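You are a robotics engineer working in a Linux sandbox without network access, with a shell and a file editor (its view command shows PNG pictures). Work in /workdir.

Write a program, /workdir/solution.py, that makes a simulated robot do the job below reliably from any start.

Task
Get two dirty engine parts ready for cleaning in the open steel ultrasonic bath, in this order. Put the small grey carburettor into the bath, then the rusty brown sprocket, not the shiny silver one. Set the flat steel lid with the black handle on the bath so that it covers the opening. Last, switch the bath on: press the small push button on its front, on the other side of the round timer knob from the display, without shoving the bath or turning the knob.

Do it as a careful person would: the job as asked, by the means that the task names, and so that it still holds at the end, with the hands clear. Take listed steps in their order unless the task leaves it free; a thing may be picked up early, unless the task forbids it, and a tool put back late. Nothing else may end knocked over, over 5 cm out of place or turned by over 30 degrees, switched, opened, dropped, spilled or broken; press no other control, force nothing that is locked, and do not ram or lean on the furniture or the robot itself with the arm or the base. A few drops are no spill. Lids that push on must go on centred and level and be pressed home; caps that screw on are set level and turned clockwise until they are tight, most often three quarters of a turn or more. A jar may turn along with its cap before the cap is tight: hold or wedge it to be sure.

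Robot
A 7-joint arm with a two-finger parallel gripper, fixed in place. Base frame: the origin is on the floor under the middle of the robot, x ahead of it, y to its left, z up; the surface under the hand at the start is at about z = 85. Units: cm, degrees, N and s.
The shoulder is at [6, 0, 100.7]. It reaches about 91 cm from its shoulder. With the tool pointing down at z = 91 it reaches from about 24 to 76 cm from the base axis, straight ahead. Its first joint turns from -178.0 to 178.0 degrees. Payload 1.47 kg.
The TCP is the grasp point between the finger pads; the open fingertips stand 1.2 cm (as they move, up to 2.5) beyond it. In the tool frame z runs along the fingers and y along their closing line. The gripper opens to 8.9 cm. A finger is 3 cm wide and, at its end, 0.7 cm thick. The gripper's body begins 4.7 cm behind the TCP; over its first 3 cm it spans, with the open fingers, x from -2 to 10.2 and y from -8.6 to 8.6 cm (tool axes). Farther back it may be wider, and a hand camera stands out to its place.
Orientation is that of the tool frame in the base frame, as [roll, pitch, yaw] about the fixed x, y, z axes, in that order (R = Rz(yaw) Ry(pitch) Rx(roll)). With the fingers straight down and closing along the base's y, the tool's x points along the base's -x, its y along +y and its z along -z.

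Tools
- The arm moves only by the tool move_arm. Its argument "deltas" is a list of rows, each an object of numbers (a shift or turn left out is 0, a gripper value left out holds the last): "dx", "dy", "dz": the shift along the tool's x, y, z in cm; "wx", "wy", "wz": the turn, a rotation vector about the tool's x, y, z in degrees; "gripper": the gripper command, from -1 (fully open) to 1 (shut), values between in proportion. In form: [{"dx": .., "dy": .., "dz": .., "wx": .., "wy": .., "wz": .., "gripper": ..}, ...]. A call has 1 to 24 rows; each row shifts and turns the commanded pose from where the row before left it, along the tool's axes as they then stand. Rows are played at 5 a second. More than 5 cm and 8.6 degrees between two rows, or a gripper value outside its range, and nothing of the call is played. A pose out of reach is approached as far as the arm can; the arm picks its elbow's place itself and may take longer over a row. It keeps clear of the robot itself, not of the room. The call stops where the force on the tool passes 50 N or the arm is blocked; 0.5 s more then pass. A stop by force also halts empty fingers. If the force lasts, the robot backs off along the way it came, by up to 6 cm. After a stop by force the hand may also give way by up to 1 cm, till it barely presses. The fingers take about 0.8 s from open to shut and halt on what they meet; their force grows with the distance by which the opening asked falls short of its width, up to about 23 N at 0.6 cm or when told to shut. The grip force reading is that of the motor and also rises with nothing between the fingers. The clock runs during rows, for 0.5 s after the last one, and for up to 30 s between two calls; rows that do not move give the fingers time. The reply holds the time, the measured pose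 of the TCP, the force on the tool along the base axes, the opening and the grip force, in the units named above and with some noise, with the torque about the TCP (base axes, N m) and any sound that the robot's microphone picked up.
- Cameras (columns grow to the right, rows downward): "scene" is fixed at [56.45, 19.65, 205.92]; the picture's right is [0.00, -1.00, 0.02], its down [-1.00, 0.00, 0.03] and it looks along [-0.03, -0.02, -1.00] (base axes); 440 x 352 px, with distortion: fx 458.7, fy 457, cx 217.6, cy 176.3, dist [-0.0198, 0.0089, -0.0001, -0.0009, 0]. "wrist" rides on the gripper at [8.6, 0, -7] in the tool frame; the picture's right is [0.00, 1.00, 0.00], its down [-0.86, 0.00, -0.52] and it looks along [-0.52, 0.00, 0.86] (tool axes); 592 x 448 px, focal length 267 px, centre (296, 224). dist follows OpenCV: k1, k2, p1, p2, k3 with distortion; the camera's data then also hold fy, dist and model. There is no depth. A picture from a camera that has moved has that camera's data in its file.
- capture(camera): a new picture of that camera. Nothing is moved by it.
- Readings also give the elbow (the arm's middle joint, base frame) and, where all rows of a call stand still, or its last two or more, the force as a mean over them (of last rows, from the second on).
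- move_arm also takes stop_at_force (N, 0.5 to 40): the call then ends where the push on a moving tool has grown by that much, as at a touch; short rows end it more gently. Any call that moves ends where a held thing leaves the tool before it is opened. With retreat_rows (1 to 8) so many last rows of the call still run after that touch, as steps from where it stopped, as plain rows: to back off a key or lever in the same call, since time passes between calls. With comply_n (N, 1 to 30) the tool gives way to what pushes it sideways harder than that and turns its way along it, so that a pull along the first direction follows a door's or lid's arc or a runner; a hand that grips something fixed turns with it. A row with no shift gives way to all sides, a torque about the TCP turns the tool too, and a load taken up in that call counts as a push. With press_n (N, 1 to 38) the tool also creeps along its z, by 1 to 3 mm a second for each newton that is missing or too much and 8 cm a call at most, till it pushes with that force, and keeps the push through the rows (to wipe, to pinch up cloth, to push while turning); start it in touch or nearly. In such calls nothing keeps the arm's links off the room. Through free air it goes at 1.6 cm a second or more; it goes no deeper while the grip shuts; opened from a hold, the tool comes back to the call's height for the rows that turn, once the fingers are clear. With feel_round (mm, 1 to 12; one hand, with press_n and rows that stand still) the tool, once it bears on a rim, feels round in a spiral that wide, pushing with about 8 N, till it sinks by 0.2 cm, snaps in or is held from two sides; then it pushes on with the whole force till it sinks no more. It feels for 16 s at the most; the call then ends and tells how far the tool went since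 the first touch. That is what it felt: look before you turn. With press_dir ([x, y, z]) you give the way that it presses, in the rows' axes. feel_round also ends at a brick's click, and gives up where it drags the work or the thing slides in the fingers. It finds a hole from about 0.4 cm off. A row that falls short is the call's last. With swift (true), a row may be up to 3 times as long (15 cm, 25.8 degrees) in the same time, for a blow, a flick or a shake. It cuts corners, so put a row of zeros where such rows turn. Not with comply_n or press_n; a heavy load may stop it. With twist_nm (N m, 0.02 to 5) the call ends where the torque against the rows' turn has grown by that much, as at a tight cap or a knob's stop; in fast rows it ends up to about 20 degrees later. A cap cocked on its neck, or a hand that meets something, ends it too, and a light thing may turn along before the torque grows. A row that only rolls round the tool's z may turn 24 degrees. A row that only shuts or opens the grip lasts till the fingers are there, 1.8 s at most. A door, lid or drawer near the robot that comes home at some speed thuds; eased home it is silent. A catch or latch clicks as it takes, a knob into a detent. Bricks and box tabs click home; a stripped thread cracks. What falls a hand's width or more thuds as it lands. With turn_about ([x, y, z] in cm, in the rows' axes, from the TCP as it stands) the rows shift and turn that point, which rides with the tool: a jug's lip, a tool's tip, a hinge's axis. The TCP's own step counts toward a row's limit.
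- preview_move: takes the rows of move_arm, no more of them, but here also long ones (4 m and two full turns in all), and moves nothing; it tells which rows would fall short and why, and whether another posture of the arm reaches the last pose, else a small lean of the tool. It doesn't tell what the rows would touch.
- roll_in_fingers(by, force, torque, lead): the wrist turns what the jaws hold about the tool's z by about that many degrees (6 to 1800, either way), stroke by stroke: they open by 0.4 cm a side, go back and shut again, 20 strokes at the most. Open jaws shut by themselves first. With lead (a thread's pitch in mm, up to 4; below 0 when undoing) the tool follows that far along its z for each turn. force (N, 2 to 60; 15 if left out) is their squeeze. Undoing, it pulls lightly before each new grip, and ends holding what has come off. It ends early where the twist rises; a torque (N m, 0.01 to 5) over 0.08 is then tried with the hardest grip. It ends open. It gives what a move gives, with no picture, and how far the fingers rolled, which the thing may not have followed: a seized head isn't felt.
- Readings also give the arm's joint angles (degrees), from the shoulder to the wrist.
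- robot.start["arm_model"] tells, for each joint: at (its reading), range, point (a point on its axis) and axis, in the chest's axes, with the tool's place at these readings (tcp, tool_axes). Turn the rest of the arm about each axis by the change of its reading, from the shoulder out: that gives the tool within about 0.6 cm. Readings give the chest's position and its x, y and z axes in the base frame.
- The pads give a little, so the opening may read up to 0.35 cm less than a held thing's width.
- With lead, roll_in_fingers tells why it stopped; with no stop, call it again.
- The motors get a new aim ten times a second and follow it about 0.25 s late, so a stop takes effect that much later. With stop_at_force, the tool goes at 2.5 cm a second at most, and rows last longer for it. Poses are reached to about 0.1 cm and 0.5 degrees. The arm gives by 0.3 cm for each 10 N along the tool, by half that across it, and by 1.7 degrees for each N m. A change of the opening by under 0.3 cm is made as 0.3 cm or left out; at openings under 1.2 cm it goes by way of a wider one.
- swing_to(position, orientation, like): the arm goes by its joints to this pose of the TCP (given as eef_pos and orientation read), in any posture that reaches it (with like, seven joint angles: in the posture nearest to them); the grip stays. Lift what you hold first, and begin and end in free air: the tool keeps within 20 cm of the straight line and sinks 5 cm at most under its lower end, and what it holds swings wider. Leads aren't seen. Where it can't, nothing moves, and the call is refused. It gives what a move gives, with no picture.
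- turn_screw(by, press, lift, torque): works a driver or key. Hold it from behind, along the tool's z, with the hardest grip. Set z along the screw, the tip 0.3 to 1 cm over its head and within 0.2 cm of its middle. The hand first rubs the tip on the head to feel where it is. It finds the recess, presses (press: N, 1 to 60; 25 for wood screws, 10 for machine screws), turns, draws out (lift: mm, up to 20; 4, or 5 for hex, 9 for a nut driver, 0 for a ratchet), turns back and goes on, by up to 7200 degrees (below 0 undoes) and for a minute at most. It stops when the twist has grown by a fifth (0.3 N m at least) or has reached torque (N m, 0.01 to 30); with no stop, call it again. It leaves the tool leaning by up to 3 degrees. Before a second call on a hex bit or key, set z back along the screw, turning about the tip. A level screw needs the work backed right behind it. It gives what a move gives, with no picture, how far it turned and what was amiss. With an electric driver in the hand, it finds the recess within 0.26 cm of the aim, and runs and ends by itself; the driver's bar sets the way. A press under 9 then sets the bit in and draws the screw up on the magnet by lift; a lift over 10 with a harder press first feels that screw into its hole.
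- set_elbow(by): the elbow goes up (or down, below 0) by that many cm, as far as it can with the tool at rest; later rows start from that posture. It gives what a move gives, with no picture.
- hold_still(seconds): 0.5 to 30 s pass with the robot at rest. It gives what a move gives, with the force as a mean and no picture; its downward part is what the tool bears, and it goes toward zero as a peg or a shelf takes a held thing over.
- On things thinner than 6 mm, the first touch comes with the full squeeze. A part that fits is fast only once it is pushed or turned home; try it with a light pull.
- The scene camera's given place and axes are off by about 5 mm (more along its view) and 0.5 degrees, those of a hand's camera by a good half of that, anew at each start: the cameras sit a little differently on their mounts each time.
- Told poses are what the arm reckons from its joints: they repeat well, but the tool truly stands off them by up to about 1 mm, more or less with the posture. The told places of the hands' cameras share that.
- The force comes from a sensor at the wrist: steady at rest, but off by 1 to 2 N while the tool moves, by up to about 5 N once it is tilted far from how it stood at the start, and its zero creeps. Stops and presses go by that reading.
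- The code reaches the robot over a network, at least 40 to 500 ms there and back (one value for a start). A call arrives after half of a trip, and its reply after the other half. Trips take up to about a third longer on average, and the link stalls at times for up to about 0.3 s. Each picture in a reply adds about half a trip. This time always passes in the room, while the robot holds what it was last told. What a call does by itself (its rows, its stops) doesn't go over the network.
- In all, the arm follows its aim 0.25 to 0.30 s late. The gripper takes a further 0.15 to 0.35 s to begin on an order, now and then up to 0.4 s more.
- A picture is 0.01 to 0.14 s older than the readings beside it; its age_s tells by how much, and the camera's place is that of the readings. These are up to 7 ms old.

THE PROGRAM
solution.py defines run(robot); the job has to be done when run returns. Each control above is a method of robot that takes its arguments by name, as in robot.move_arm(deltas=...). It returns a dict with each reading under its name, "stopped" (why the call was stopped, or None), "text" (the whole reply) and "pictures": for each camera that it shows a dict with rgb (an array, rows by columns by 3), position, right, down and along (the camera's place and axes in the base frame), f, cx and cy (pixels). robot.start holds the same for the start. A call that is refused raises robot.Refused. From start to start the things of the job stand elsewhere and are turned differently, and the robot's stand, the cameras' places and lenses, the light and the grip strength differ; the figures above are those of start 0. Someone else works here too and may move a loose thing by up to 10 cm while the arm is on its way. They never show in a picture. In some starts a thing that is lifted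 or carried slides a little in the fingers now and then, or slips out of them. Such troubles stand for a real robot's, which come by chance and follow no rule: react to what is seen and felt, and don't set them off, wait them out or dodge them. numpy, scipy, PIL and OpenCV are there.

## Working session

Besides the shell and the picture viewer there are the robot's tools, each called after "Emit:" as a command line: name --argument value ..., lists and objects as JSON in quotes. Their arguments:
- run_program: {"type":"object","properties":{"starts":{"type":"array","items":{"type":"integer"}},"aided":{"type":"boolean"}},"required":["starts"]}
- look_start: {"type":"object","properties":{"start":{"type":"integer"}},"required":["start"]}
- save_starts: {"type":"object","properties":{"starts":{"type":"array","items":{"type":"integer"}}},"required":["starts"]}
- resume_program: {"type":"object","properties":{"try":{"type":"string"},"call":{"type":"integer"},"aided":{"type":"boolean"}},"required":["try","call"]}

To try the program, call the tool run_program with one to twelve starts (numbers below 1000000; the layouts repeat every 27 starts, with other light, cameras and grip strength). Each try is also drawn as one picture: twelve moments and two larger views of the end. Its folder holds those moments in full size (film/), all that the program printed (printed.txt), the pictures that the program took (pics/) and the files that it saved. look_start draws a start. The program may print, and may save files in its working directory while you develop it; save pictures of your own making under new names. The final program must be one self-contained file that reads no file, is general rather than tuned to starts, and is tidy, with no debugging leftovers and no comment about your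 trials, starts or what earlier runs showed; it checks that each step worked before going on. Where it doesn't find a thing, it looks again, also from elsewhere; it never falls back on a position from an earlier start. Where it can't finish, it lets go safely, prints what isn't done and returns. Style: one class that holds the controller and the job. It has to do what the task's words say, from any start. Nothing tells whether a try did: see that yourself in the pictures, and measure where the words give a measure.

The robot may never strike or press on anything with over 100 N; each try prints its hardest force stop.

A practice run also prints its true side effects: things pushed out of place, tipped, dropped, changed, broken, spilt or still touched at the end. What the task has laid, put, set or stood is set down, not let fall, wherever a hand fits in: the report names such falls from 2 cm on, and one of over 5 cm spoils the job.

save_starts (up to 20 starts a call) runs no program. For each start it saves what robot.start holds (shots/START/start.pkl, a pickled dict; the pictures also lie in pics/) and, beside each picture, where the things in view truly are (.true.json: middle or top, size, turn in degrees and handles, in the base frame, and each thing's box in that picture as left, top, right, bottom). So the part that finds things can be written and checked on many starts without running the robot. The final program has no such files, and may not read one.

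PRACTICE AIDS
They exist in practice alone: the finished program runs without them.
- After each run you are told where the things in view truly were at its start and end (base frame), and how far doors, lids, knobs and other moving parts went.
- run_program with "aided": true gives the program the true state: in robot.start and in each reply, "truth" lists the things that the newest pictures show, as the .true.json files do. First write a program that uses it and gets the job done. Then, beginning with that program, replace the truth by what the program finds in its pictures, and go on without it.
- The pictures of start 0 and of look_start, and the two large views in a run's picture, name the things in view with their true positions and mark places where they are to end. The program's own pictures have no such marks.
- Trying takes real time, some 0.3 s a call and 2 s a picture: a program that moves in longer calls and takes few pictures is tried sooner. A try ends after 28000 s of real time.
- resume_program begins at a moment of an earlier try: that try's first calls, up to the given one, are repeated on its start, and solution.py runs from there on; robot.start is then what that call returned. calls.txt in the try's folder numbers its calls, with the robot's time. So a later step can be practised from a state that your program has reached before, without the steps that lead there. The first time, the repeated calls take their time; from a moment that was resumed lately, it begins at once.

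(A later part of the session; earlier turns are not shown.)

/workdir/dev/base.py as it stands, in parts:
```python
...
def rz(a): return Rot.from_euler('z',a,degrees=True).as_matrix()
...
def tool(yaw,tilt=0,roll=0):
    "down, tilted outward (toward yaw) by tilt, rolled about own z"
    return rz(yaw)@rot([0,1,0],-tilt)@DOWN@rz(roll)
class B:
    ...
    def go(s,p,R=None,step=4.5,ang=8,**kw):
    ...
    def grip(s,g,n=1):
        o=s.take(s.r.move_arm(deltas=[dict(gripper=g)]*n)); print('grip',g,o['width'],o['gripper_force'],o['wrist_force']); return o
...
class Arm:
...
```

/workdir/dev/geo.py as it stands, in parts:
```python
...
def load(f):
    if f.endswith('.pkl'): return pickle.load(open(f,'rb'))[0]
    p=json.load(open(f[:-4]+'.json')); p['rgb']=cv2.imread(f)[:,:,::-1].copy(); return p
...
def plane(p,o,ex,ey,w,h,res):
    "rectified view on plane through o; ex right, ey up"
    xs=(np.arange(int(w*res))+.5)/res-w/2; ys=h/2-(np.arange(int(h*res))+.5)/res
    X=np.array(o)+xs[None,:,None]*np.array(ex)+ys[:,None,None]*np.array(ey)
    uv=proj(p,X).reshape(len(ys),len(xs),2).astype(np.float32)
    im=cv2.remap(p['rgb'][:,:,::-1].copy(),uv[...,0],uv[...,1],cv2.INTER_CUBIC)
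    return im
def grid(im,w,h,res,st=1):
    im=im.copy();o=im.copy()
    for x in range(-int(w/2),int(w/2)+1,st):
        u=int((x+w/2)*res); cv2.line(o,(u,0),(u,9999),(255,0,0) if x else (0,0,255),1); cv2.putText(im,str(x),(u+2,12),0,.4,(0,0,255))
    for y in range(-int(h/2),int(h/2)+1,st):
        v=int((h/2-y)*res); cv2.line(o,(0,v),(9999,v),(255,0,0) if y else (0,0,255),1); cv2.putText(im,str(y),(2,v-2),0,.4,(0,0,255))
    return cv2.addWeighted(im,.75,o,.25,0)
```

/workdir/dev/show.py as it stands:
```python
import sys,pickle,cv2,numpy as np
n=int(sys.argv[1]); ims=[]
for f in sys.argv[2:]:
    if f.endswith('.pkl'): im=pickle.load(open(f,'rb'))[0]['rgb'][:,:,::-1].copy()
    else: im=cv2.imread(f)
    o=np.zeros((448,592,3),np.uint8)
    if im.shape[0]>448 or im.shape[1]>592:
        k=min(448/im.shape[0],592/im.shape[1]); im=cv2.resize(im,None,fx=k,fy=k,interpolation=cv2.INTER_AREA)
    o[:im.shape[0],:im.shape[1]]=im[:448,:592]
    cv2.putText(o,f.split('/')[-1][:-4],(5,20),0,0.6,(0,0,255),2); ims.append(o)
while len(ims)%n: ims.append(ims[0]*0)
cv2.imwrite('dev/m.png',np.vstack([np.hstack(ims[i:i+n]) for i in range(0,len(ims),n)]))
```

```bash
cd /workdir
mkdir -p src; cat > src/a_head.py <<'E'
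"""Load an ultrasonic bath with a carburettor and a sprocket, cover it and switch it on.

Lengths are in cm and angles in degrees, in the robot's base frame.

A pose of the tool is (x, y, z, heading, pitch, lean). With the last three at
zero the fingers point down and the hand camera stands toward +x. The heading
turns the hand about the vertical, the pitch tips the fingers toward the
camera's side and the lean tips them to its left, along their closing line.

The place of a thing is (x, y, z, yaw), with z at its foot. The bath's own x
runs to the right along its front and its y from the front to the back.
"""
import itertools

import cv2
import numpy as np
from scipy.spatial.transform import Rotation

# The arm and the hand.
ARM_SPAN = 64.9          # shoulder to wrist, stretched
WRIST_BACK = 24.7        # the wrist behind the TCP
WRIST_ASIDE = 7.6        # and beside the tool's axis
FULL_OPENING = 8.9
EYE = np.array([8.6, 0.0, -7.0])

# The things, with heights above their feet.
BENCH = 85.0
RIM = 18.0
RIM_HALF = (13.6, 8.9)
TANK_HALF = (10.8, 6.0)
TANK_FLOOR = 8.3
PANEL = 8.8              # the bath's front, from its middle
LID_HALF = (13.1, 8.4)
LID_TOP = 0.5
HANDLE = 2.65
CAP_WIDTH = 2.8
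SPROCKET_RADIUS = 3.05


class Setback(Exception):
    """A step did not work out."""


def wrap(angle, period=360.0):
    return (angle + period / 2) % period - period / 2


def along(yaw):
    return np.array([np.cos(np.radians(yaw)), np.sin(np.radians(yaw)), 0.0])


def spin(yaw):
    return np.column_stack([along(yaw), along(yaw + 90), [0, 0, 1]])


def to_base(place, points):
    return np.asarray(points, float) @ spin(place[3]).T + place[:3]


def to_own(place, points):
    return (np.asarray(points, float) - place[:3]) @ spin(place[3])


def axes(poses):
    """The tool's axes, as matrix columns, at one pose or at many."""
    poses = np.asarray(poses, float)
    angles = np.stack([180 + poses[..., 5], -poses[..., 4], poses[..., 3]], -1)
    return Rotation.from_euler('xyz', angles, degrees=True).as_matrix()


def pose_at(point, heading, pitch=0.0, lean=0.0, tool_point=(0, 0, 0)):
    """The pose that brings a point of the tool's frame to a point of the room."""
    pose = np.array([*point, heading, pitch, lean], float)
    pose[:3] -= axes(pose) @ np.asarray(tool_point, float)
    return pose


def shifted(pose, shift):
    return pose + np.r_[shift, 0, 0, 0]


def raised(pose, height):
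    return shifted(pose, [0, 0, height])


def fingertip(opening):
    """How far the fingertips stand beyond the TCP; their links swing on an arc."""
    return np.sqrt(5.5 ** 2 - (opening / 2 - 0.9) ** 2) - 3.0


def lattice(xs, ys, zs):
    return np.array(list(itertools.product(xs, ys, zs)), float)

E
cat > src/b_ctrl.py <<'E'

class BathJob:
    """The arm's controller, its eyes and the job."""

    def __init__(self, robot):
        self.robot = robot
        start = robot.start
        self.shoulder = np.add(start['chest position'], start['arm_model']['point'][0])
        self.places = {}         # where each thing was last seen or put
        self.load = None         # outline of the held thing, in the tool's frame
        self.held_width = None
        self.read(start)

    # ------------------------------------------------------------ geometry

    def bearing(self, point):
        """The direction of a point, seen from the shoulder."""
        offset = np.asarray(point)[..., :2] - self.shoulder[:2]
        return np.degrees(np.arctan2(offset[..., 1], offset[..., 0]))

    def radius(self, point):
        return np.linalg.norm(np.asarray(point)[..., :2] - self.shoulder[:2], axis=-1)

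    def wrist(self, poses):
        """The wrist's place and the last joint's angle, with the elbow up."""
        frames = axes(poses)
        hub = poses[..., :3] - WRIST_BACK * frames[..., 2]
        inward = np.einsum('...i,...ij->...j', self.shoulder - hub, frames[..., :2])
        inward /= np.linalg.norm(inward, axis=-1, keepdims=True)
        wrist = hub + WRIST_ASIDE * np.einsum('...ij,...j->...i', frames[..., :2], inward)
        return wrist, np.degrees(np.arctan2(inward[..., 1], -inward[..., 0]))

    def slack(self, poses):
        """The reach to spare at the worst of these poses; below zero it is not reached."""
        poses = np.atleast_2d(poses)
        wrist, roll = self.wrist(poses)
        span = np.linalg.norm(wrist - self.shoulder, axis=-1)
        return min(np.min(ARM_SPAN - 0.3 - span), np.min(span - 23),
                   np.min(self.radius(wrist) - 9), np.min(160 - np.abs(roll)) / 5)

    @staticmethod
    def hand_outline(opening):
        """Points on the fingers, their links, the body, the camera and the wrist."""
        half, tip = opening / 2, fingertip(opening)
        knuckle = np.array([np.interp(opening, [0, 6.2, 8.9], side)
                            for side in ([5.3, 8.0, 8.8], [-4.3, -6.0, -7.0])])
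        link = np.linspace([half + 1.7, tip - 4.5], knuckle, 5)
        side = [lattice([-1.55, 1.55], [half + 0.7], [tip]),
                lattice([-1.55, 1.55], [half + 1.3], tip - np.array([1, 2.5, 4.2])),
                *(lattice([-0.7, 0.7], [y], [z]) for y, z in link)]
        parts = side + [points * [1, -1, 1] for points in side]
        for z in np.linspace(-4.7, -15.6, 8):
            x = np.interp(-z, [4.7, 15.6], [2.4, 3.8])
            parts.append(lattice([-x, 0, x], [-5.3, -2, 2, 5.3], [z]))
        for x, z in [(9.8, -6.9), (11, -8.7), (7.5, -8.3), (8.7, -10.2), (6, -10.3),
                     (-4.5, -8.6), (-6, -8.6), (-6, -10.4), (-6, -12.3)]:
            parts.append(lattice([x], [-1.5, 1.5], [z]))
        for z, angle in itertools.product([-17, -21, -25], range(0, 360, 45)):
            parts.append([5 * along(angle) + [0, 0, z]])
        return np.vstack(parts)

    def obstacles(self, skip):
        """Boxes round the known things: (place, middle, half size)."""
        (rx, ry), (tx, ty) = RIM_HALF, TANK_HALF
        shapes = {
            'bath': [((0, 0, TANK_FLOOR / 2), (rx, ry, TANK_FLOOR / 2)),
                     ((3.3, -PANEL - 1, 3.2), (1.3, 1, 1.3))]
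            + [((s * (rx + tx) / 2, 0, RIM / 2), ((rx - tx) / 2, ry, RIM / 2)) for s in (-1, 1)]
            + [((0, s * (ry + ty) / 2, RIM / 2), (rx, (ry - ty) / 2, RIM / 2)) for s in (-1, 1)],
            'carburettor': [((0, 0, 2.9), (3.55, 3.0, 2.9)), ((0, 0, 3.6), (1.4, 1.4, 3.6)),
                            ((0, 0, 4.3), (0.5, 0.5, 4.3))],
            'lid': [((0, 0, LID_TOP / 2), (*LID_HALF, LID_TOP / 2)), ((0, 0, 1.55), (4.5, 0.5, 1.55))]}
        return [(self.places[name], np.array(middle), np.array(half))
                for name, boxes in shapes.items() if name in self.places and name != skip
                for middle, half in boxes]

    def clearance(self, poses, opening=None, skip=None, load=None):
        """The least gap between the hand, with a load, and the known things."""
        poses = np.atleast_2d(poses)
        outline = self.hand_outline(self.opening if opening is None else opening)
        if load is not None:
            outline = np.vstack([outline, load])
        points = np.einsum('nij,kj->nki', axes(poses), outline) + poses[:, None, :3]
        points = np.concatenate([points, self.wrist(poses)[0][:, None]], axis=1)
        girth = np.r_[np.zeros(len(outline)), 6.5]
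        gap = np.inf
        for place, middle, half in self.obstacles(skip):
            beyond = np.abs(to_own(place, points) - middle) - half
            distance = np.linalg.norm(np.maximum(beyond, 0), axis=-1) + np.minimum(beyond.max(-1), 0)
            gap = min(gap, np.min(distance - girth))
        return gap

    def path(self, stations, arc=False):
        """Closely spaced poses through the stations, straight or in arcs round the shoulder.

        The heading turns the way round that keeps the last joint off its limit.
        """
        stations = np.array(stations, float)
        bearings = self.bearing(stations)
        stations[:, 3] = bearings + wrap(stations[:, 3] - bearings)
        poses = [stations[:1]]
        for a, b in zip(stations, stations[1:]):
            count = 2 + int(max(np.linalg.norm(b[:3] - a[:3]), np.abs(b[3:] - a[3:]).max() / 3))
            leg = np.linspace(a, b, count)
            if arc:
                turn = np.radians(np.linspace(self.bearing(a), self.bearing(b), count))
                radius = np.linspace(self.radius(a), self.radius(b), count)
                leg[:, :2] = self.shoulder[:2] + radius[:, None] * np.c_[np.cos(turn), np.sin(turn)]
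            poses.append(leg[1:])
        return np.vstack(poses)

    def route(self, start, goal):
        """A free way between two poses: direct, or else by way of higher and nearer ones."""
        def drawn_in(pose, height, inward):
            via = shifted(pose, -inward * along(self.bearing(pose)))
            via[2] = max(pose[2], height)
            return via

        def gap(poses):
            return self.clearance(poses, load=self.load)

        need = min(2.0, gap(start) - 0.2, gap(goal) - 0.2)
        spare = min(0.0, self.slack(start), self.slack(goal)) - 0.1
        options = [[start, goal]]
        for height, first, last in itertools.product(
                [0, 110, 116, 122], *[[0, 4, 9, 16, 26, -8]] * 2):
            options.append([start, drawn_in(start, height, first), drawn_in(goal, height, last), goal])
        options.sort(key=lambda way: np.linalg.norm(np.diff(np.array(way)[:, :3], axis=0), axis=1).sum())
        for stations in options:
            poses = self.path(stations, arc=True)
            if self.slack(poses) >= spare and gap(poses) >= need:
                return poses
        raise Setback('no free way for the arm')

    # ---------------------------------------------------------- controller

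    def read(self, reply):
        roll, pitch, yaw = reply['orientation']
        self.pose = np.array([*reply['eef_pos'], yaw, -pitch, wrap(roll - 180)])
        self.opening = reply['width']
        self.force = np.array(reply['wrist_force'])
        self.joints = np.array(reply['joint angles'])
        self.reply = reply
        return reply

    def follow(self, poses, step=4.0, turn=8.0, **options):
        """Play a path, by at most `step` cm and `turn` degrees a row; tell why it stopped."""
        moves = np.diff(poses, axis=0)
        effort = np.r_[0, np.cumsum(1e-6 + np.maximum(
            np.linalg.norm(moves[:, :3], axis=1) / step, np.abs(moves[:, 3:]).sum(1) / turn))]
        ramp = [0.25, 0.5, 0.75] if step > 1 else []
        pace = np.r_[ramp, np.ones(int(max(0, np.ceil(effort[-1] - 2 * sum(ramp))))), ramp[::-1]]
        marks = np.cumsum(pace) / pace.sum() * effort[-1]
        aims = np.column_stack([np.interp(marks, effort, column) for column in poses.T])
        aims = np.vstack([poses[:1], aims])
        frames = axes(aims)
        shifts = np.einsum('nij,ni->nj', frames[:-1], np.diff(aims[:, :3], axis=0))
        turns = Rotation.from_matrix(frames[:-1].transpose(0, 2, 1) @ frames[1:]).as_rotvec(degrees=True)
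        rows = [dict(zip(('dx', 'dy', 'dz', 'wx', 'wy', 'wz'), map(float, row)))
                for row in np.hstack([shifts, turns])]
        for first in range(0, len(rows), 24):
            reply = self.read(self.robot.move_arm(deltas=rows[first:first + 24], **options))
            self.log('follow', np.round(aims[min(first + 24, len(rows))], 2), '->', self.pose, self.force, self.opening, self.joints, reply['stopped'], reply['time_s'])  # DEV
            self.check_hold()
            if reply['stopped']:
                return reply['stopped']
            if not self.is_at(aims[min(first + 24, len(rows))], 1.0):
                raise Setback('the arm fell short of its aim')
        return None

    def is_at(self, pose, tolerance):
        return (np.linalg.norm(self.pose[:3] - pose[:3]) < tolerance
                and np.abs(wrap(self.pose[3:] - pose[3:])).max() < 4 * tolerance)

    def move(self, *stations, **options):
        """Go straight through the stations; nothing should be in the way."""
        stopped = self.follow(self.path([self.pose, *stations]), **options)
        if stopped:
            raise Setback('the arm was stopped: ' + stopped)

    def travel(self, goal):
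        """Go to a pose through free air."""
        gentle = dict(step=3.0, turn=6.0) if self.load is not None else {}
        stopped = self.follow(self.route(self.pose, goal), **gentle)
        if stopped:
            raise Setback('the arm was stopped: ' + stopped)

    def feel(self, *stations, force=3.0, step=0.2):
        """Creep through the stations; tell whether a touch ended it."""
        return bool(self.follow(self.path([self.pose, *stations]), step=step, turn=1.5, stop_at_force=force))

    def swing(self, pose):
        """Go to a pose by the joints, into the posture with the elbow upright."""
        like = [self.bearing(pose), 0, 0, 80, 0, 100, -self.wrist(pose)[1]]
        self.read(self.robot.swing_to(
            position=pose[:3].tolist(), like=[float(angle) for angle in like],
            orientation=[float(wrap(180 + pose[5])), float(-pose[4]), float(wrap(pose[3]))]))
        self.log('swing', pose, like, self.joints)  # DEV

    def set_opening(self, opening):
        command = float(np.clip(1 - 2 * opening / FULL_OPENING, -1, 1))
        self.read(self.robot.move_arm(deltas=[{'gripper': command}]))
        self.log('opening', opening, self.opening, self.reply['gripper_force'], self.force, self.pose)  # DEV

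    def grasp(self, name, narrowest, widest, outline):
        """Shut the fingers on a thing and check its width."""
        self.set_opening(0)
        if not narrowest < self.opening < widest:
            raise Setback(f'the fingers did not get the {name}')
        self.held_width = self.opening
        self.load = (to_base(self.places.pop(name), outline) - self.pose[:3]) @ axes(self.pose)

    def check_hold(self):
        if self.load is not None and self.opening < 0.5 * self.held_width:
            self.load = None
            raise Setback('the thing slipped out of the fingers')

    def release(self, opening):
        self.load = None
        self.set_opening(opening)

    def log(self, *a):  # DEV
        with np.printoptions(precision=2, suppress=True, linewidth=200):  # DEV
            print(*a)  # DEV

E
cat > src/c_truth.py <<'E'
    # -------------------------------------------------------------- vision
    NAMES = {'bath': 'ultrasonic bath', 'lid': 'bath lid', 'sprocket': 'worn drive sprocket', 'carburettor': 'carburettor'}

    def picture(self, camera, tag=''):
        reply = self.robot.capture(camera=camera)
        self.truth = reply.get('truth') or []
        self.n = getattr(self, 'n', 0) + 1
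        import pickle
        pickle.dump((dict(reply['pictures'][camera]), self.pose, self.opening, self.truth), open(f'p{self.n:02d}_{tag}.pkl', 'wb'))
        self.log('pic', self.n, tag, [(t['name'], t['centre'], t.get('yaw'), t.get('tilt')) for t in self.truth if t['name'] in self.NAMES.values()])
        return reply['pictures'][camera]

    def from_truth(self, name):
        for t in self.truth:
            if t['name'] == self.NAMES[name]:
                self.places[name] = np.array([*t['centre'][:2], t['foot_top_z'][0], t['yaw']], float)
                return self.places[name]

    def survey(self):
        self.truth = self.robot.start['truth']
        for name in self.NAMES:
            self.from_truth(name)

    def measure(self, name, tag=''):
        self.picture('wrist', name + tag)
        place = self.from_truth(name)
        if place is None:
            raise Setback('not seen ' + name)
        return place

E
cat > src/d_job.py <<'E'
    # ------------------------------------------------------------- the job

    def look_pose(self, point, distance):
        """A free pose from which the hand camera looks down on a point."""
        bearing = self.bearing(point)
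        for farther, pitch, side in itertools.product([0, 5, 10], [20, 30, 10, 40, 0, 50], [0, 30, -30]):
            sight = np.array([-0.4, 0, 0.92]) * (distance + farther)
            pose = pose_at(point, bearing + side, pitch, tool_point=EYE + sight)
            if self.slack(pose) > 0.5 and self.clearance(pose, FULL_OPENING) > 2.5:
                return pose
        raise Setback('no place to look from')

    def look_at_bath(self):
        bath = self.places['bath']
        self.travel(self.look_pose(to_base(bath, [0, -3, RIM]), 24))
        return self.measure('bath')

    def best_grasp(self, name, options, opening, back):
        """Of (pose, merit) pairs, the best that is reachable and free, and the pose before it."""
        best = None
        for pose, merit in options:
            for way in (np.array([0, 0, 1.0]), -axes(pose)[:, 2]):
                before = shifted(pose, back * way)
                poses = self.path([before, pose])
                slack = self.slack(poses)
                if slack < 0:
                    continue
                gap = self.clearance(poses, opening, skip=name)
                score = merit + min(slack, 3) + 3 * min(gap, 3)
                if gap > 0.6 and (best is None or score > best[0]):
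                    best = score, pose, before
        if best is None:
            raise Setback(f'no way to grasp the {name}')
        return best[1:]

    def approach(self, name, height, plan):
        """Find a thing, and stand before it until a last look agrees with the plan."""
        self.set_opening(FULL_OPENING)
        self.travel(self.look_pose(to_base(self.places[name], [0, 0, height]), 26))
        place = self.measure(name, '_look')
        for _ in range(4):
            self.travel(plan(place)[1])
            former, place = place, self.measure(name, '_near')
            if np.linalg.norm(place[:2] - former[:2]) < 1.0:
                return plan(place)
        raise Setback(f'the {name} does not stay in place')

    def least_tilt(self, pose_for, low, high, spare=0.3):
        """The least tilt within bounds at which the arm reaches a pose."""
        for tilt in np.arange(low, high + 0.1):
            if self.slack(pose_for(tilt)) > spare:
                return tilt
        raise Setback('the bath is out of reach')

    def load_carburettor(self):
        bath = self.places['bath']
        self.end = np.sign(to_own(bath, self.shoulder)[0]) or 1.0
        pinch = (0, 0, fingertip(CAP_WIDTH) - 1.2)
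        height = 6.9

        def in_tank(pitch, y=1.5, lift=0.0):
            point = to_base(self.places['bath'], [7.0 * self.end, y, TANK_FLOOR + height + lift])
            return pose_at(point, self.places['bath'][3] + 90, pitch, tool_point=pinch)

        least = self.least_tilt(in_tank, 15, 35)

        def plan(place):
            options = [(pose_at(to_base(place, [0, 0, height]), place[3] + side, pitch, tool_point=pinch),
                        -0.2 * abs(pitch - least) - 0.5 * max(0, least - pitch))
                       for side in (0, 180) for pitch in least + np.array([0, 4, 8, 12, -4, -8])]
            return self.best_grasp('carburettor', options, 5.5, 9)

        grasp, before = self.approach('carburettor', 4, plan)
        self.set_opening(5.5)
        self.move(before * 0.4 + grasp * 0.6)
        if self.feel(grasp, force=4, step=0.4):
            raise Setback('the fingers met something above the carburettor')
        self.grasp('carburettor', 2.0, 3.6, lattice([-3.55, 0, 3.55], [-3, 3], [0, 3, 5.8]))
        self.move(raised(self.pose, 4), step=1.5)
        self.picture('wrist', 'carb_held')
        pitch = max(grasp[4], least)
        entry = self.least_tilt(lambda tilt: in_tank(tilt, -0.5, RIM - TANK_FLOOR + 2.5), pitch, 45)
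        self.travel(in_tank(entry, -0.5, RIM - TANK_FLOOR + 2.5))
        self.picture('wrist', 'carb_over')
        middle = self.least_tilt(lambda tilt: in_tank(tilt, 1.0, 3), pitch, 45)
        if self.feel(in_tank(middle, 1.0, 3), force=4, step=0.5):
            raise Setback('the carburettor met the tank')
        touched = self.feel(in_tank(pitch, 1.5, 0.8), in_tank(pitch, 1.5, -1.0), force=2.5, step=0.15)
        self.log('touched', touched, self.pose - in_tank(pitch))
        self.picture('wrist', 'carb_down')
        self.release(4.4)
        self.move(in_tank(middle, 1.0, 3), in_tank(entry, -0.5, 9), step=1.5)
        self.places['carburettor'] = np.r_[to_base(bath, [7.0 * self.end, 1.5, TANK_FLOOR]), bath[3] + 90]

    def load_sprocket(self):
        opening = 7.8
        tip = (0, 0, fingertip(2 * SPROCKET_RADIUS))

        def plan(place):
            options = [(pose_at(place[:3], self.bearing(place) + side, tool_point=tip), -abs(side) / 60)
                       for side in range(-150, 151, 15)]
            return self.best_grasp('sprocket', options, opening, 9)

        grasp, before = self.approach('sprocket', 0.5, plan)
        self.set_opening(opening)
        self.move(raised(grasp, 1.0))
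        if not self.feel(raised(grasp, -1.5), force=2.5, step=0.12):
            raise Setback('the fingers did not find the bench')
        self.log('touched', self.pose - grasp)
        self.move(raised(self.pose, tip[2] - fingertip(opening) + 0.08))
        ring = np.array([SPROCKET_RADIUS * along(angle) for angle in range(0, 360, 30)])
        self.grasp('sprocket', 5.2, 6.6, ring)
        self.move(raised(self.pose, 4), step=1.5)
        self.picture('wrist', 'spr_held')

        def in_tank(pitch, lift):
            point = to_base(self.places['bath'], [-1.5 * self.end, 0.7, TANK_FLOOR + lift])
            return pose_at(point, self.places['bath'][3] + 90, pitch, tool_point=tip)

        way = [in_tank(self.least_tilt(lambda tilt: in_tank(tilt, lift), 12, 45), lift)
               for lift in (RIM - TANK_FLOOR + 4.5, 10, 6, 3, 1.5)]
        self.log('way', np.array(way), self.clearance(self.path(way), load=self.load))
        self.travel(way[0])
        self.picture('wrist', 'spr_over')
        if self.feel(*way[1:-1], force=4, step=0.5):
            raise Setback('the sprocket met the tank')
        touched = self.feel(way[-1], raised(way[-1], -1.8), force=2.5, step=0.12)
        self.log('touched', touched, self.pose - raised(way[-1], -1.5))
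        self.picture('wrist', 'spr_down')
        self.release(7.0)
        self.move(*way[-2::-1], step=1.5)
        self.picture('wrist', 'spr_after')

    def cover(self):
        opening = 3.0
        pinch = (0, 0, fingertip(1.0) - 0.9)

        def on_bath(lean, lift=0.0):
            bath = self.places['bath']
            point = to_base(bath, [0, 0, RIM + HANDLE + lift])
            return pose_at(point, bath[3] + 90 - 90 * np.sign(lean), 0, lean, pinch)

        least = self.least_tilt(lambda tilt: on_bath(tilt, 2.0), 10, 40)

        def plan(place):
            options = [(pose_at(to_base(place, [0, 0, HANDLE]), place[3] + side, 0, sign * least, pinch), 0)
                       for side in (0, 180) for sign in (1, -1)]
            return self.best_grasp('lid', options, opening, 9)

        grasp, before = self.approach('lid', 2, plan)
        self.set_opening(opening)
        self.move(before * 0.3 + grasp * 0.7)
        if self.feel(grasp, force=4, step=0.3):
            raise Setback('the fingers met something above the handle')
        outline = lattice(np.linspace(-1, 1, 9) * LID_HALF[0], np.linspace(-1, 1, 7) * LID_HALF[1], [0])
        self.grasp('lid', 0.4, 1.5, outline)
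        self.move(raised(self.pose, 4), step=1.5)
        self.picture('wrist', 'lid_held')
        lean = grasp[5]
        self.travel(on_bath(lean, 2.0))
        self.picture('wrist', 'lid_over')
        touched = self.feel(on_bath(lean, -1.5), force=3.5, step=0.15)
        self.log('touched', touched, self.pose - on_bath(lean))
        self.picture('wrist', 'lid_down')
        self.release(2.6)
        self.move(shifted(self.pose, -7 * axes(self.pose)[:, 2]), step=1.5)
        self.places['lid'] = np.r_[to_base(self.places['bath'], [0, 0, RIM]), self.places['bath'][3]]
        self.set_opening(FULL_OPENING)
        self.picture('wrist', 'lid_after')
        self.look_at_bath()

    def switch_on(self):
        bath = self.places['bath']
        button = to_base(bath, [9.5, -PANEL - 0.4, 2.6])
        inward = along(bath[3] + 90)
        press = pose_at(button, bath[3], 0, 50, (0, -0.7, fingertip(0)))
        self.travel(shifted(press, -10 * inward + [0, 0, 4]))
        self.picture('wrist', 'panel')
        self.set_opening(0)
        self.move(shifted(press, -1.0 * inward))
        self.picture('wrist', 'panel_near')
        touched = self.feel(shifted(press, 1.0 * inward), force=6, step=0.08)
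        self.log('touched', touched, self.pose - press, self.reply['text'])
        self.move(shifted(press, -10 * inward + [0, 0, 4]))
        self.log(self.reply['text'])
        self.set_opening(FULL_OPENING)
        self.picture('wrist', 'panel_after')
        self.log(self.robot.hold_still(seconds=1)['text'])

    def run(self):
        self.survey()
        bearing = self.bearing(self.pose)
        self.swing(pose_at(self.shoulder + 36 * along(bearing) + [0, 0, 26], bearing))
        self.look_at_bath()
        self.load_carburettor()
        self.look_at_bath()
        self.load_sprocket()
        self.look_at_bath()
        self.cover()
        self.switch_on()


def run(robot):
    BathJob(robot).run()
E
cat src/a_head.py src/b_ctrl.py src/c_truth.py src/d_job.py > solution.py; python3 -c "
import solution as s, numpy as np
print(s.axes(np.array([0,0,0,0,20,0.])).round(2)); print(s.axes(np.array([0,0,0,0,0,20.])).round(2))"
```

```text
[[ 0.94 -0.    0.34]
 [ 0.   -1.   -0.  ]
 [ 0.34  0.   -0.94]]
[[ 1.    0.    0.  ]
 [ 0.   -0.94  0.34]
 [ 0.   -0.34 -0.94]]
```

Emit:
run_program --starts '[11]' --aided true

```text
start 11: the program ran to its end; ended at 147 s after 78 calls; force stops 0; side effects: worn drive sprocket was let fall 4 cm into its place; picture: runs/008_start11/film.png
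truly, at the start (base frame, cm): carburettor middle [62.8, 4.6, 89.3], turned 108.0 degrees; ultrasonic bath middle [82.2, 11.0, 94.0], turned -90.0 degrees; worn drive sprocket middle [47.7, 19.6, 85.3], turned 93.0 degrees; bath lid middle [60.9, 48.5, 86.6], turned 102.0 degrees
truly, at the end (base frame, cm): ultrasonic bath middle [82.2, 11.0, 94.0], turned -90.0 degrees; bath lid middle [82.3, 10.9, 104.6], turned 89.0 degrees; ultrasonic bath power button middle [73.2, 1.5, 87.6], slid to -0.0 (shut 0.0, open 0.2); ultrasonic bath timer knob middle [72.6, 7.6, 88.2], turned to 0.0 degrees (shut 0.0, open 270.0); microfibre cloth middle [62.8, -19.0, 85.3], its own corners [[51.4, -7.2, 85.3], [50.9, -29.6, 85.3], [73.5, -30.3, 85.5], [74.0, -7.9, 85.4]], 100% lying open; sponge middle [78.9, -14.0, 86.6]; nut middle [89.0, -19.0, 85.8], turned -44.0 degrees; parts bin middle [90.5, -18.5, 91.2], turned 0.0 degrees; ultrasonic bath cord middle [92.6, 29.8, 88.9]
truly, parts that move: ultrasonic bath timer knob turns from 0 (shut) to 270 (open) degrees: 0 at the start, 0 to 0 on the way, 0 at the end; ultrasonic bath power button slides from 0 (shut) to 2 (open) mm: -0 at the start, -0 to 1.7 on the way, -0 at the end
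.8 -35.2  20.3] None 136.3
pic 23 panel_near [('carburettor', [83.6, 4.0, 95.3], -179.0, 0), ('ultrasonic bath', [82.2, 11.0, 94.0], -90.0, 0), ('worn drive sprocket', [83.0, 12.5, 91.3], 71.0, 0), ('bath lid', [82.3, 10.9, 104.6], 89.0, 0)]
follow [ 71.61   1.5   88.62 -90.01   0.01  50.  ] -> [ 71.03   1.41  88.57 -90.2   -0.1   49.9 ] [ 0.   0.2 -1.8] 0.0 [-32.9  39.5  52.7 114.1  59.3 -33.2  17.9] stopped in row 21: the force on the tool changed by as much as was asked; the commanded pose now lies on the row's line, as far along as the tool got 141.3
touched True [ 0.34 -0.09 -0.05 -0.2  -0.1  -0.1 ] time_s: 141.3
eef_pos: [71.03, 1.41, 88.57]
orientation: [-130.1, 0.1, -90.2]
wrist_force: [0.0, 0.2, -1.8]
wrist_torque: [-0.05, 0.03, -0.05]
width: 0.0
gripper_force: 22.5
joint angles: [-32.9, 39.5, 52.7, 114.1, 59.3, -33.2, 17.9]
elbow: [25.99, -8.0, 121.29]
joints allow a turn about the tool's z of: [230.0, -360.0]
chest position: [-0.01, -0.01, 100.7]
chest axes: [[1.0, 0.0, 0.0001], [0.0, 1.0, 0.0], [-0.0001, 0.0, 1.0]]
heard: click
stopped in row 21: the force on the tool changed by as much as was asked; the commanded pose now lies on the row's line, as far along as the tool got
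follow [ 60.69   1.5   92.62 -90.     0.    50.  ] -> [ 60.68   1.52  92.59 -89.9   -0.1   50.  ] [ 2.3  0.3 -1.6] 0.0 [-58.7  22.3  76.3 139.5  55.  -32.2  32.4] None 143.2
time_s: 143.2
eef_pos: [60.68, 1.52, 92.59]
orientation: [-130.0, 0.1, -89.9]
wrist_force: [2.3, 0.3, -1.6]
wrist_torque: [-0.03, 0.04, -0.05]
width: 0.0
gripper_force: 22.8
joint angles: [-58.7, 22.3, 76.3, 139.5, 55.0, -32.2, 32.4]
elbow: [16.69, -7.81, 127.29]
joints allow a turn about the tool's z of: [200.0, -260.0]
chest position: [-0.02, -0.01, 100.7]
chest axes: [[1.0, 0.0, 0.0], [0.0, 1.0, 0.0], [0.0, 0.0, 1.0]]
opening 8.9 8.88 0.1 [ 2.5  0.2 -1.9] [ 60.71   1.51  92.59 -89.9   -0.1   50.  ]
pic 24 panel_after [('carburettor', [83.6, 4.0, 95.3], -179.0, 0), ('ultrasonic bath', [82.2, 11.0, 94.0], -90.0, 0), ('worn drive sprocket', [83.0, 12.5, 91.3], 71.0, 0), ('bath lid', [82.3, 10.9, 104.6], 89.0, 0)]
time_s: 146.8
eef_pos: [60.71, 1.51, 92.59]
orientation: [-130.0, 0.1, -89.9]
wrist_force: [2.5, 0.4, -1.6]
mean force: [2.51, 0.4, -1.81]
wrist_torque: [-0.04, 0.06, -0.06]
width: 8.88
gripper_force: 0.2
joint angles: [-58.7, 22.3, 76.2, 139.4, 55.0, -32.2, 32.3]
elbow: [16.69, -7.81, 127.29]
chest position: [-0.01, -0.01, 100.7]
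chest axes: [[1.0, 0.0, 0.0], [0.0, 1.0, 0.0], [0.0, 0.0, 1.0]]
```

```bash
cd /workdir; D=runs/008_start11; grep -E "^(touched|way|opening|pic)|^ \[" $D/printed.txt | cut -c1-330 | sed 's/ultrasonic //g; s/worn drive //g' | grep -vE "pic (1|2|3|4|7|8|9|10|14|15|16|22|23|24) "; ls $D/*.pkl | xargs -n1 basename | tr '\n' ' '; python3 dev/show.py 3 $D/p*{carb_held,carb_down,spr_held,spr_down,lid_held,lid_after,panel,panel_near,panel_after}.pkl
```

```text
opening 8.9 8.88 0.0 [ 1.1  0.4 -1.1] [ 72.67   9.99 116.52   8.1   29.9    0.3 ]
opening 5.5 5.48 0.1 [ 0.4  0.9 -0.4] [ 62.66   5.04 102.03 -72.    22.6   -0.2 ]
opening 0 2.6 28.0 [-0.7  0.2 -0.4] [ 62.62   4.99  93.04 -72.2   23.1    0.3 ]
pic 5 carb_over [('carburettor', [82.0, 4.0, 109.8], -180.0, 7), ('bath', [82.2, 11.0, 94.0], -90.0, 0), ('sprocket', [47.7, 19.6, 85.3], 93.0, 0), ('bath lid', [60.9, 48.5, 86.6], 102.0, 0)]
touched True [-0.04  0.05 -0.53  0.2   0.2  -0.3 ]
pic 6 carb_down [('carburettor', [83.5, 4.0, 97.1], -180.0, 1), ('bath', [82.2, 11.0, 94.0], -90.0, 0), ('sprocket', [47.7, 19.6, 85.3], 93.0, 0), ('bath lid', [60.9, 48.5, 86.6], 102.0, 0)]
opening 4.4 4.37 0.0 [2.5 5.6 1.3] [ 83.14   4.48 101.18   0.4   23.4   -0.4 ]
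opening 8.9 8.88 0.1 [ 1.1  0.3 -0.9] [ 72.59  10.03 116.52   8.8   29.8   -0.1 ]
opening 7.8 7.79 0.1 [ 0.  -0.2  0.3] [47.7  19.61 96.04 25.2  -0.1   0.2 ]
touched [ 0.03 -0.06 -0.37  0.12 -0.2  -0.3 ]
opening 0 6.05 27.8 [-0.4 -0.4  2.4] [47.71 19.56 87.24 25.2  -0.1  -0.3 ]
way [[ 81.9   12.5  109.3    0.    29.     0.  ]
 [ 82.    12.5  105.15   0.    26.     0.  ]
 [ 82.09  12.5  101.2    0.    23.     0.  ]
 [ 82.16  12.5   98.23   0.    21.     0.  ]
 [ 82.19  12.5   96.74   0.    20.     0.  ]] -0.23277880547861685
pic 11 spr_over [('carburettor', [83.6, 4.0, 95.3], -179.0, 0), ('bath', [82.2, 11.0, 94.0], -90.0, 0), ('sprocket', [82.8, 12.5, 107.6], 71.0, 29), ('bath lid', [60.9, 48.5, 86.6], 102.0, 0)]
touched True [-0.07  0.06  1.98  0.1   0.   -0.2 ]
pic 12 spr_down [('carburettor', [83.6, 4.0, 95.3], -179.0, 0), ('bath', [82.2, 11.0, 94.0], -90.0, 0), ('sprocket', [82.8, 12.5, 95.4], 69.0, 20), ('bath lid', [60.9, 48.5, 86.6], 102.0, 0)]
opening 7.0 7.03 0.2 [ 0.7 -0.1 -0.2] [82.22 12.58 97.23  0.1  20.   -0.2 ]
pic 13 spr_after [('carburettor', [83.6, 4.0, 95.3], -179.0, 0), ('bath', [82.2, 11.0, 94.0], -90.0, 0), ('sprocket', [83.0, 12.5, 91.3], 71.0, 0), ('bath lid', [60.9, 48.5, 86.6], 102.0, 0)]
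opening 8.9 8.88 0.0 [ 1.5  0.2 -0.8] [ 72.6  10.  116.5   8.7  30.2  -0.1]
opening 3.0 3.04 0.0 [ 1.  -0.2 -0.9] [ 60.21  48.27  98.03 102.1   -0.   -28.1 ]
opening 0 0.8 27.9 [ 1.3 -0.1 -1. ] [ 60.25  48.37  88.97 102.1   -0.1  -28.  ]
pic 17 lid_held [('carburettor', [83.6, 4.0, 95.3], -179.0, 0), ('bath', [82.2, 11.0, 94.0], -90.0, 0), ('sprocket', [83.0, 12.5, 91.3], 71.0, 0), ('bath lid', [61.0, 48.5, 90.6], 101.0, 0)]
pic 18 lid_over [('carburettor', [83.6, 4.0, 95.3], -179.0, 0), ('bath', [82.2, 11.0, 94.0], -90.0, 0), ('sprocket', [83.0, 12.5, 91.3], 71.0, 0), ('bath lid', [82.1, 10.9, 106.4], 89.0, 0)]
touched True [ 0.04 -0.03 -0.05  0.   -0.1  -0.1 ]
pic 19 lid_down [('carburettor', [83.6, 4.0, 95.3], -179.0, 0), ('bath', [82.2, 11.0, 94.0], -90.0, 0), ('sprocket', [83.0, 12.5, 91.3], 71.0, 0), ('bath lid', [82.3, 10.9, 104.6], 89.0, 0)]
opening 2.6 2.6 0.1 [ 1.2 -0.5 -0.8] [ 81.5   10.97 107.    90.    -0.1  -28.1 ]
opening 8.9 8.88 0.0 [ 1.5  0.  -0.8] [ 78.2   10.96 113.15  90.    -0.1  -28.1 ]
pic 20 lid_after [('carburettor', [83.6, 4.0, 95.3], -179.0, 0), ('bath', [82.2, 11.0, 94.0], -90.0, 0), ('sprocket', [83.0, 12.5, 91.3], 71.0, 0), ('bath lid', [82.3, 10.9, 104.6], 89.0, 0)]
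pic 21 bath [('carburettor', [83.6, 4.0, 95.3], -179.0, 0), ('bath', [82.2, 11.0, 94.0], -90.0, 0), ('sprocket', [83.0, 12.5, 91.3], 71.0, 0), ('bath lid', [82.3, 10.9, 104.6], 89.0, 0)]
opening 0 0.0 23.0 [ 2.6  0.4 -1.9] [ 60.65   1.5   92.59 -89.9   -0.1   50.  ]
touched True [ 0.34 -0.09 -0.05 -0.2  -0.1  -0.1 ] time_s: 141.3
opening 8.9 8.88 0.1 [ 2.5  0.2 -1.9] [ 60.71   1.51  92.59 -89.9   -0.1   50.  ]
p01_bath.pkl p02_carburettor_look.pkl p03_carburettor_near.pkl p04_carb_held.pkl p05_carb_over.pkl p06_carb_down.pkl p07_bath.pkl p08_sprocket_look.pkl p09_sprocket_near.pkl p10_spr_held.pkl p11_spr_over.pkl p12_spr_down.pkl p13_spr_after.pkl p14_bath.pkl p15_lid_look.pkl p16_lid_near.pkl p17_lid_held.pkl p18_lid_over.pkl p19_lid_down.pkl p20_lid_after.pkl p21_bath.pkl p22_panel.pkl p23_panel_near.pkl p24_panel_after.pkl 
```

View /workdir/dev/m.png

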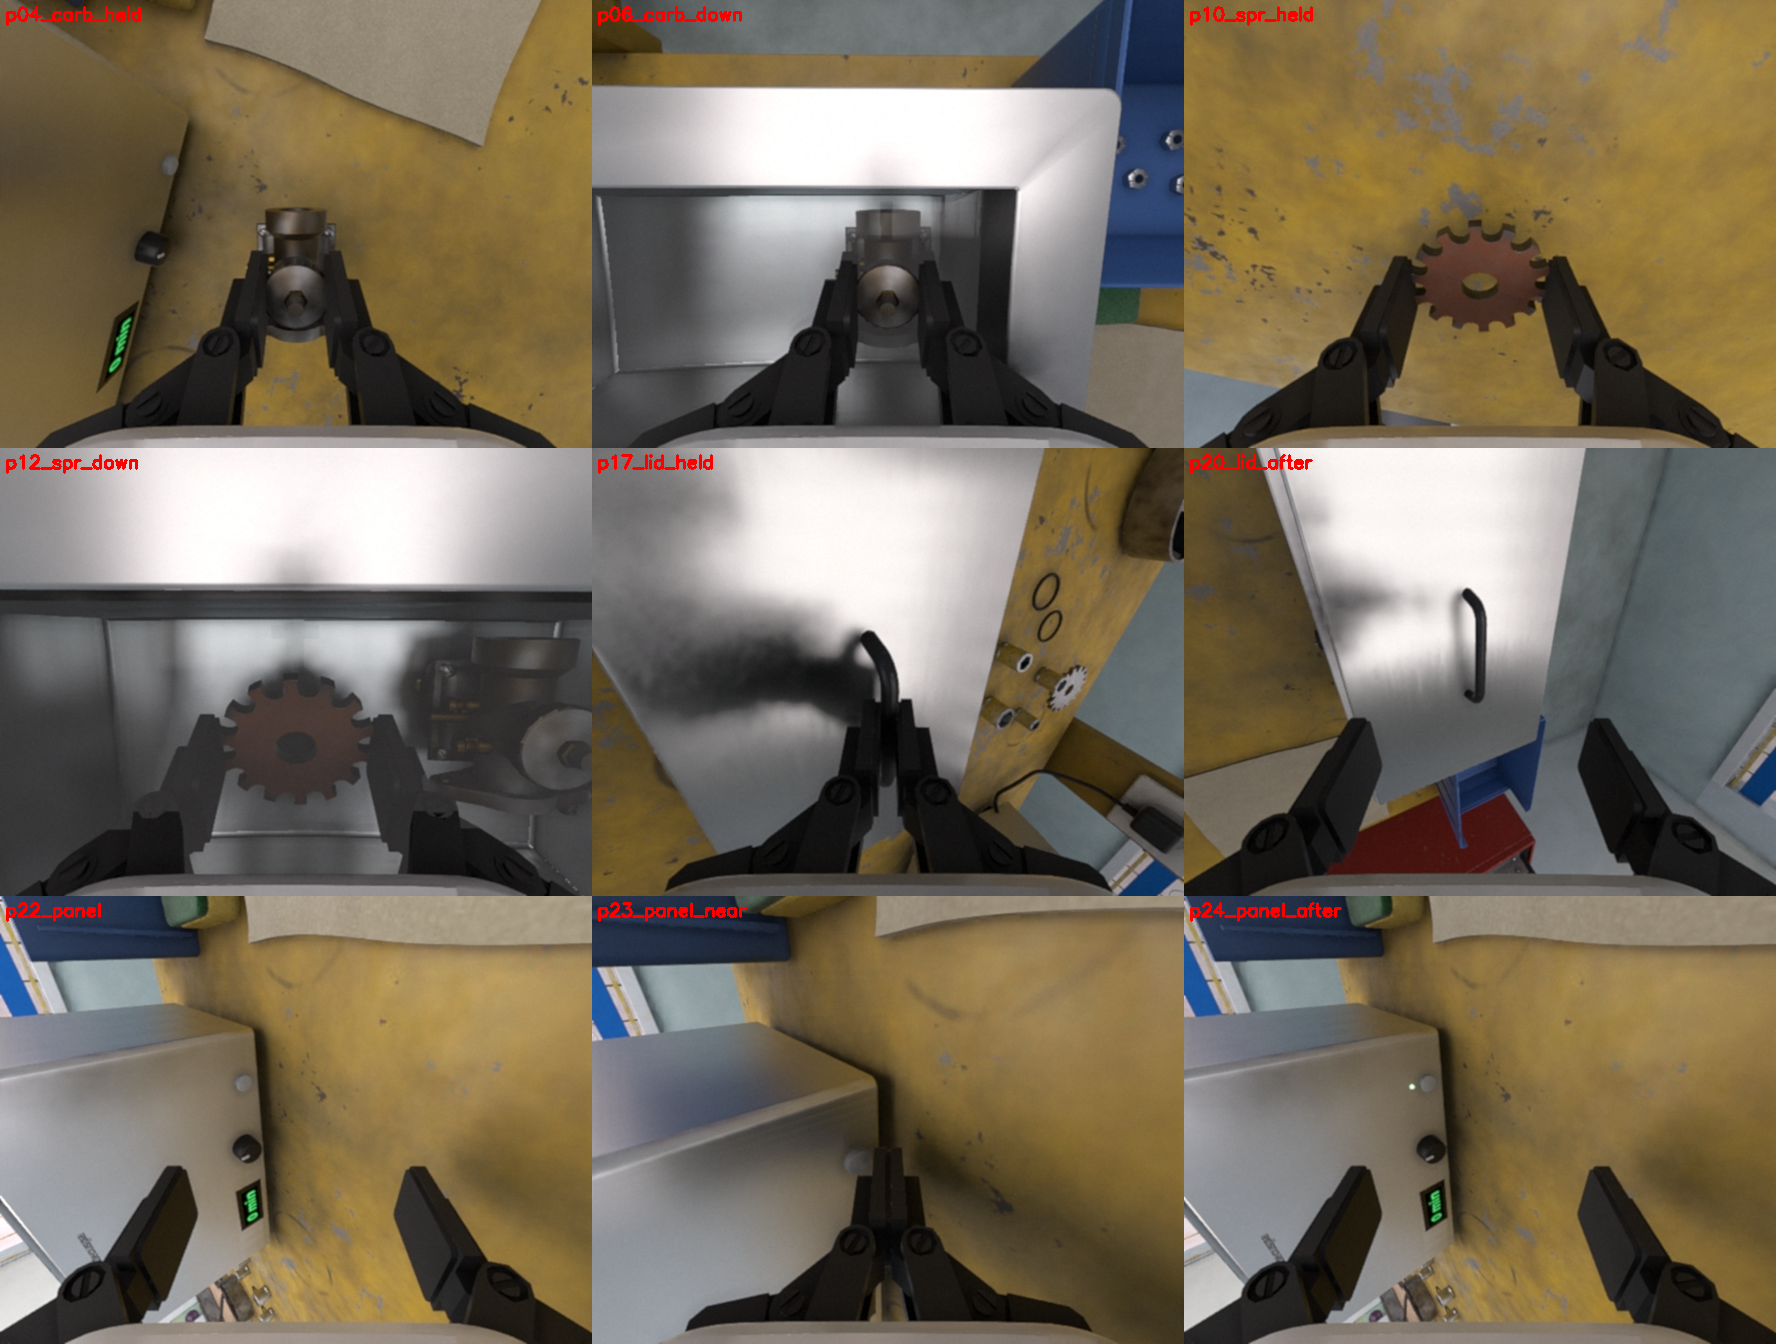

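```bash
cd /workdir
cat > dev/m2.py <<'E'
from geo import *
D='../runs/006_start0/'
ims=[]
for n in ('sy0.35','sy-0.4','sx-0.4'):
    p,pos,R,_=pickle.load(open(D+n+'.pkl','rb'))
    ex=R[:,1] if n[1]=='y' else R[:,0]
    im=plane(p,pos+(0.85-5)*R[:,2],ex,-R[:,2],24,18,36); im=np.clip(255*(im/255.)**0.75,0,255).astype(np.uint8)
    im=grid(im,24,18,36,1)
    ims.append(im if n[1]=='x' else im[:,250:])
cv2.imwrite('m.png',np.hstack(ims))
E
cd dev; python3 m2.py; cd ..
cat > dev/e4.py <<'E'
def run(robot):
    b=B(robot); b.arm=Arm(robot.start)
    swing(b,[45,0,125],tool(0,0,180))
    c=np.array([73.3,17.4,0]); Rb=rz(-3)
    def P(v,u,z): return c+Rb@np.array([v,u,z])
    def rel(s): print('    rel',s,np.round(Rb.T@(b.p-c),2).tolist(),b.o['orientation'],b.o['wrist_force'],b.o['stopped'] is not None)
    b.grip(1)
    b.go(P(-4,0,112),tool(-3,20,180))
    b.go(P(1,0,108),tool(-3,20,180))
    R=tool(-3,12,180)
    b.go(P(1,0,101),R)
    b.go(P(3.2,0,98),R)
    b.go(P(3.2,0,95),R,step=0.2,stop_at_force=3); rel('down')
    b.go(P(-1,0,95),R,step=0.1,stop_at_force=3); rel('box front')
    b.go(P(3.2,0,95),R)
    b.go(P(3.2,0,92),R,step=0.1,stop_at_force=3); rel('down to floor/camera')
    b.go(P(3.2,0,98),R)
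    b.grip(-0.37)
    b.go(P(3.2,0,95),R,step=0.2,stop_at_force=3); rel('down')
    b.go(P(3.2,4,95),R,step=0.1,stop_at_force=3); rel('knuckle side')
    b.go(P(3.2,0,95),R)
    b.go(P(3.2,-4,95),R,step=0.1,stop_at_force=3); rel('knuckle side')
    b.go(P(3.2,0,95),R)
    b.go(P(3.2,0,98),R)
    b.go(P(0,0,103),R)
    b.grip(0.38)
    for u in (7,6,5):
        b.go(P(0,u,103),R)
        b.go(P(0,u,97),R,step=0.15,stop_at_force=3); rel('link')
        b.go(P(0,u,103),R)
    b.go(P(0,0,103),R)
    b.go(P(-2,0,110),tool(-3,20,180))
    print(robot.preview_move(deltas=[dict(dx=20)]))
E
cat dev/base.py dev/e4.py > solution.py
```

```text
(no output)
```

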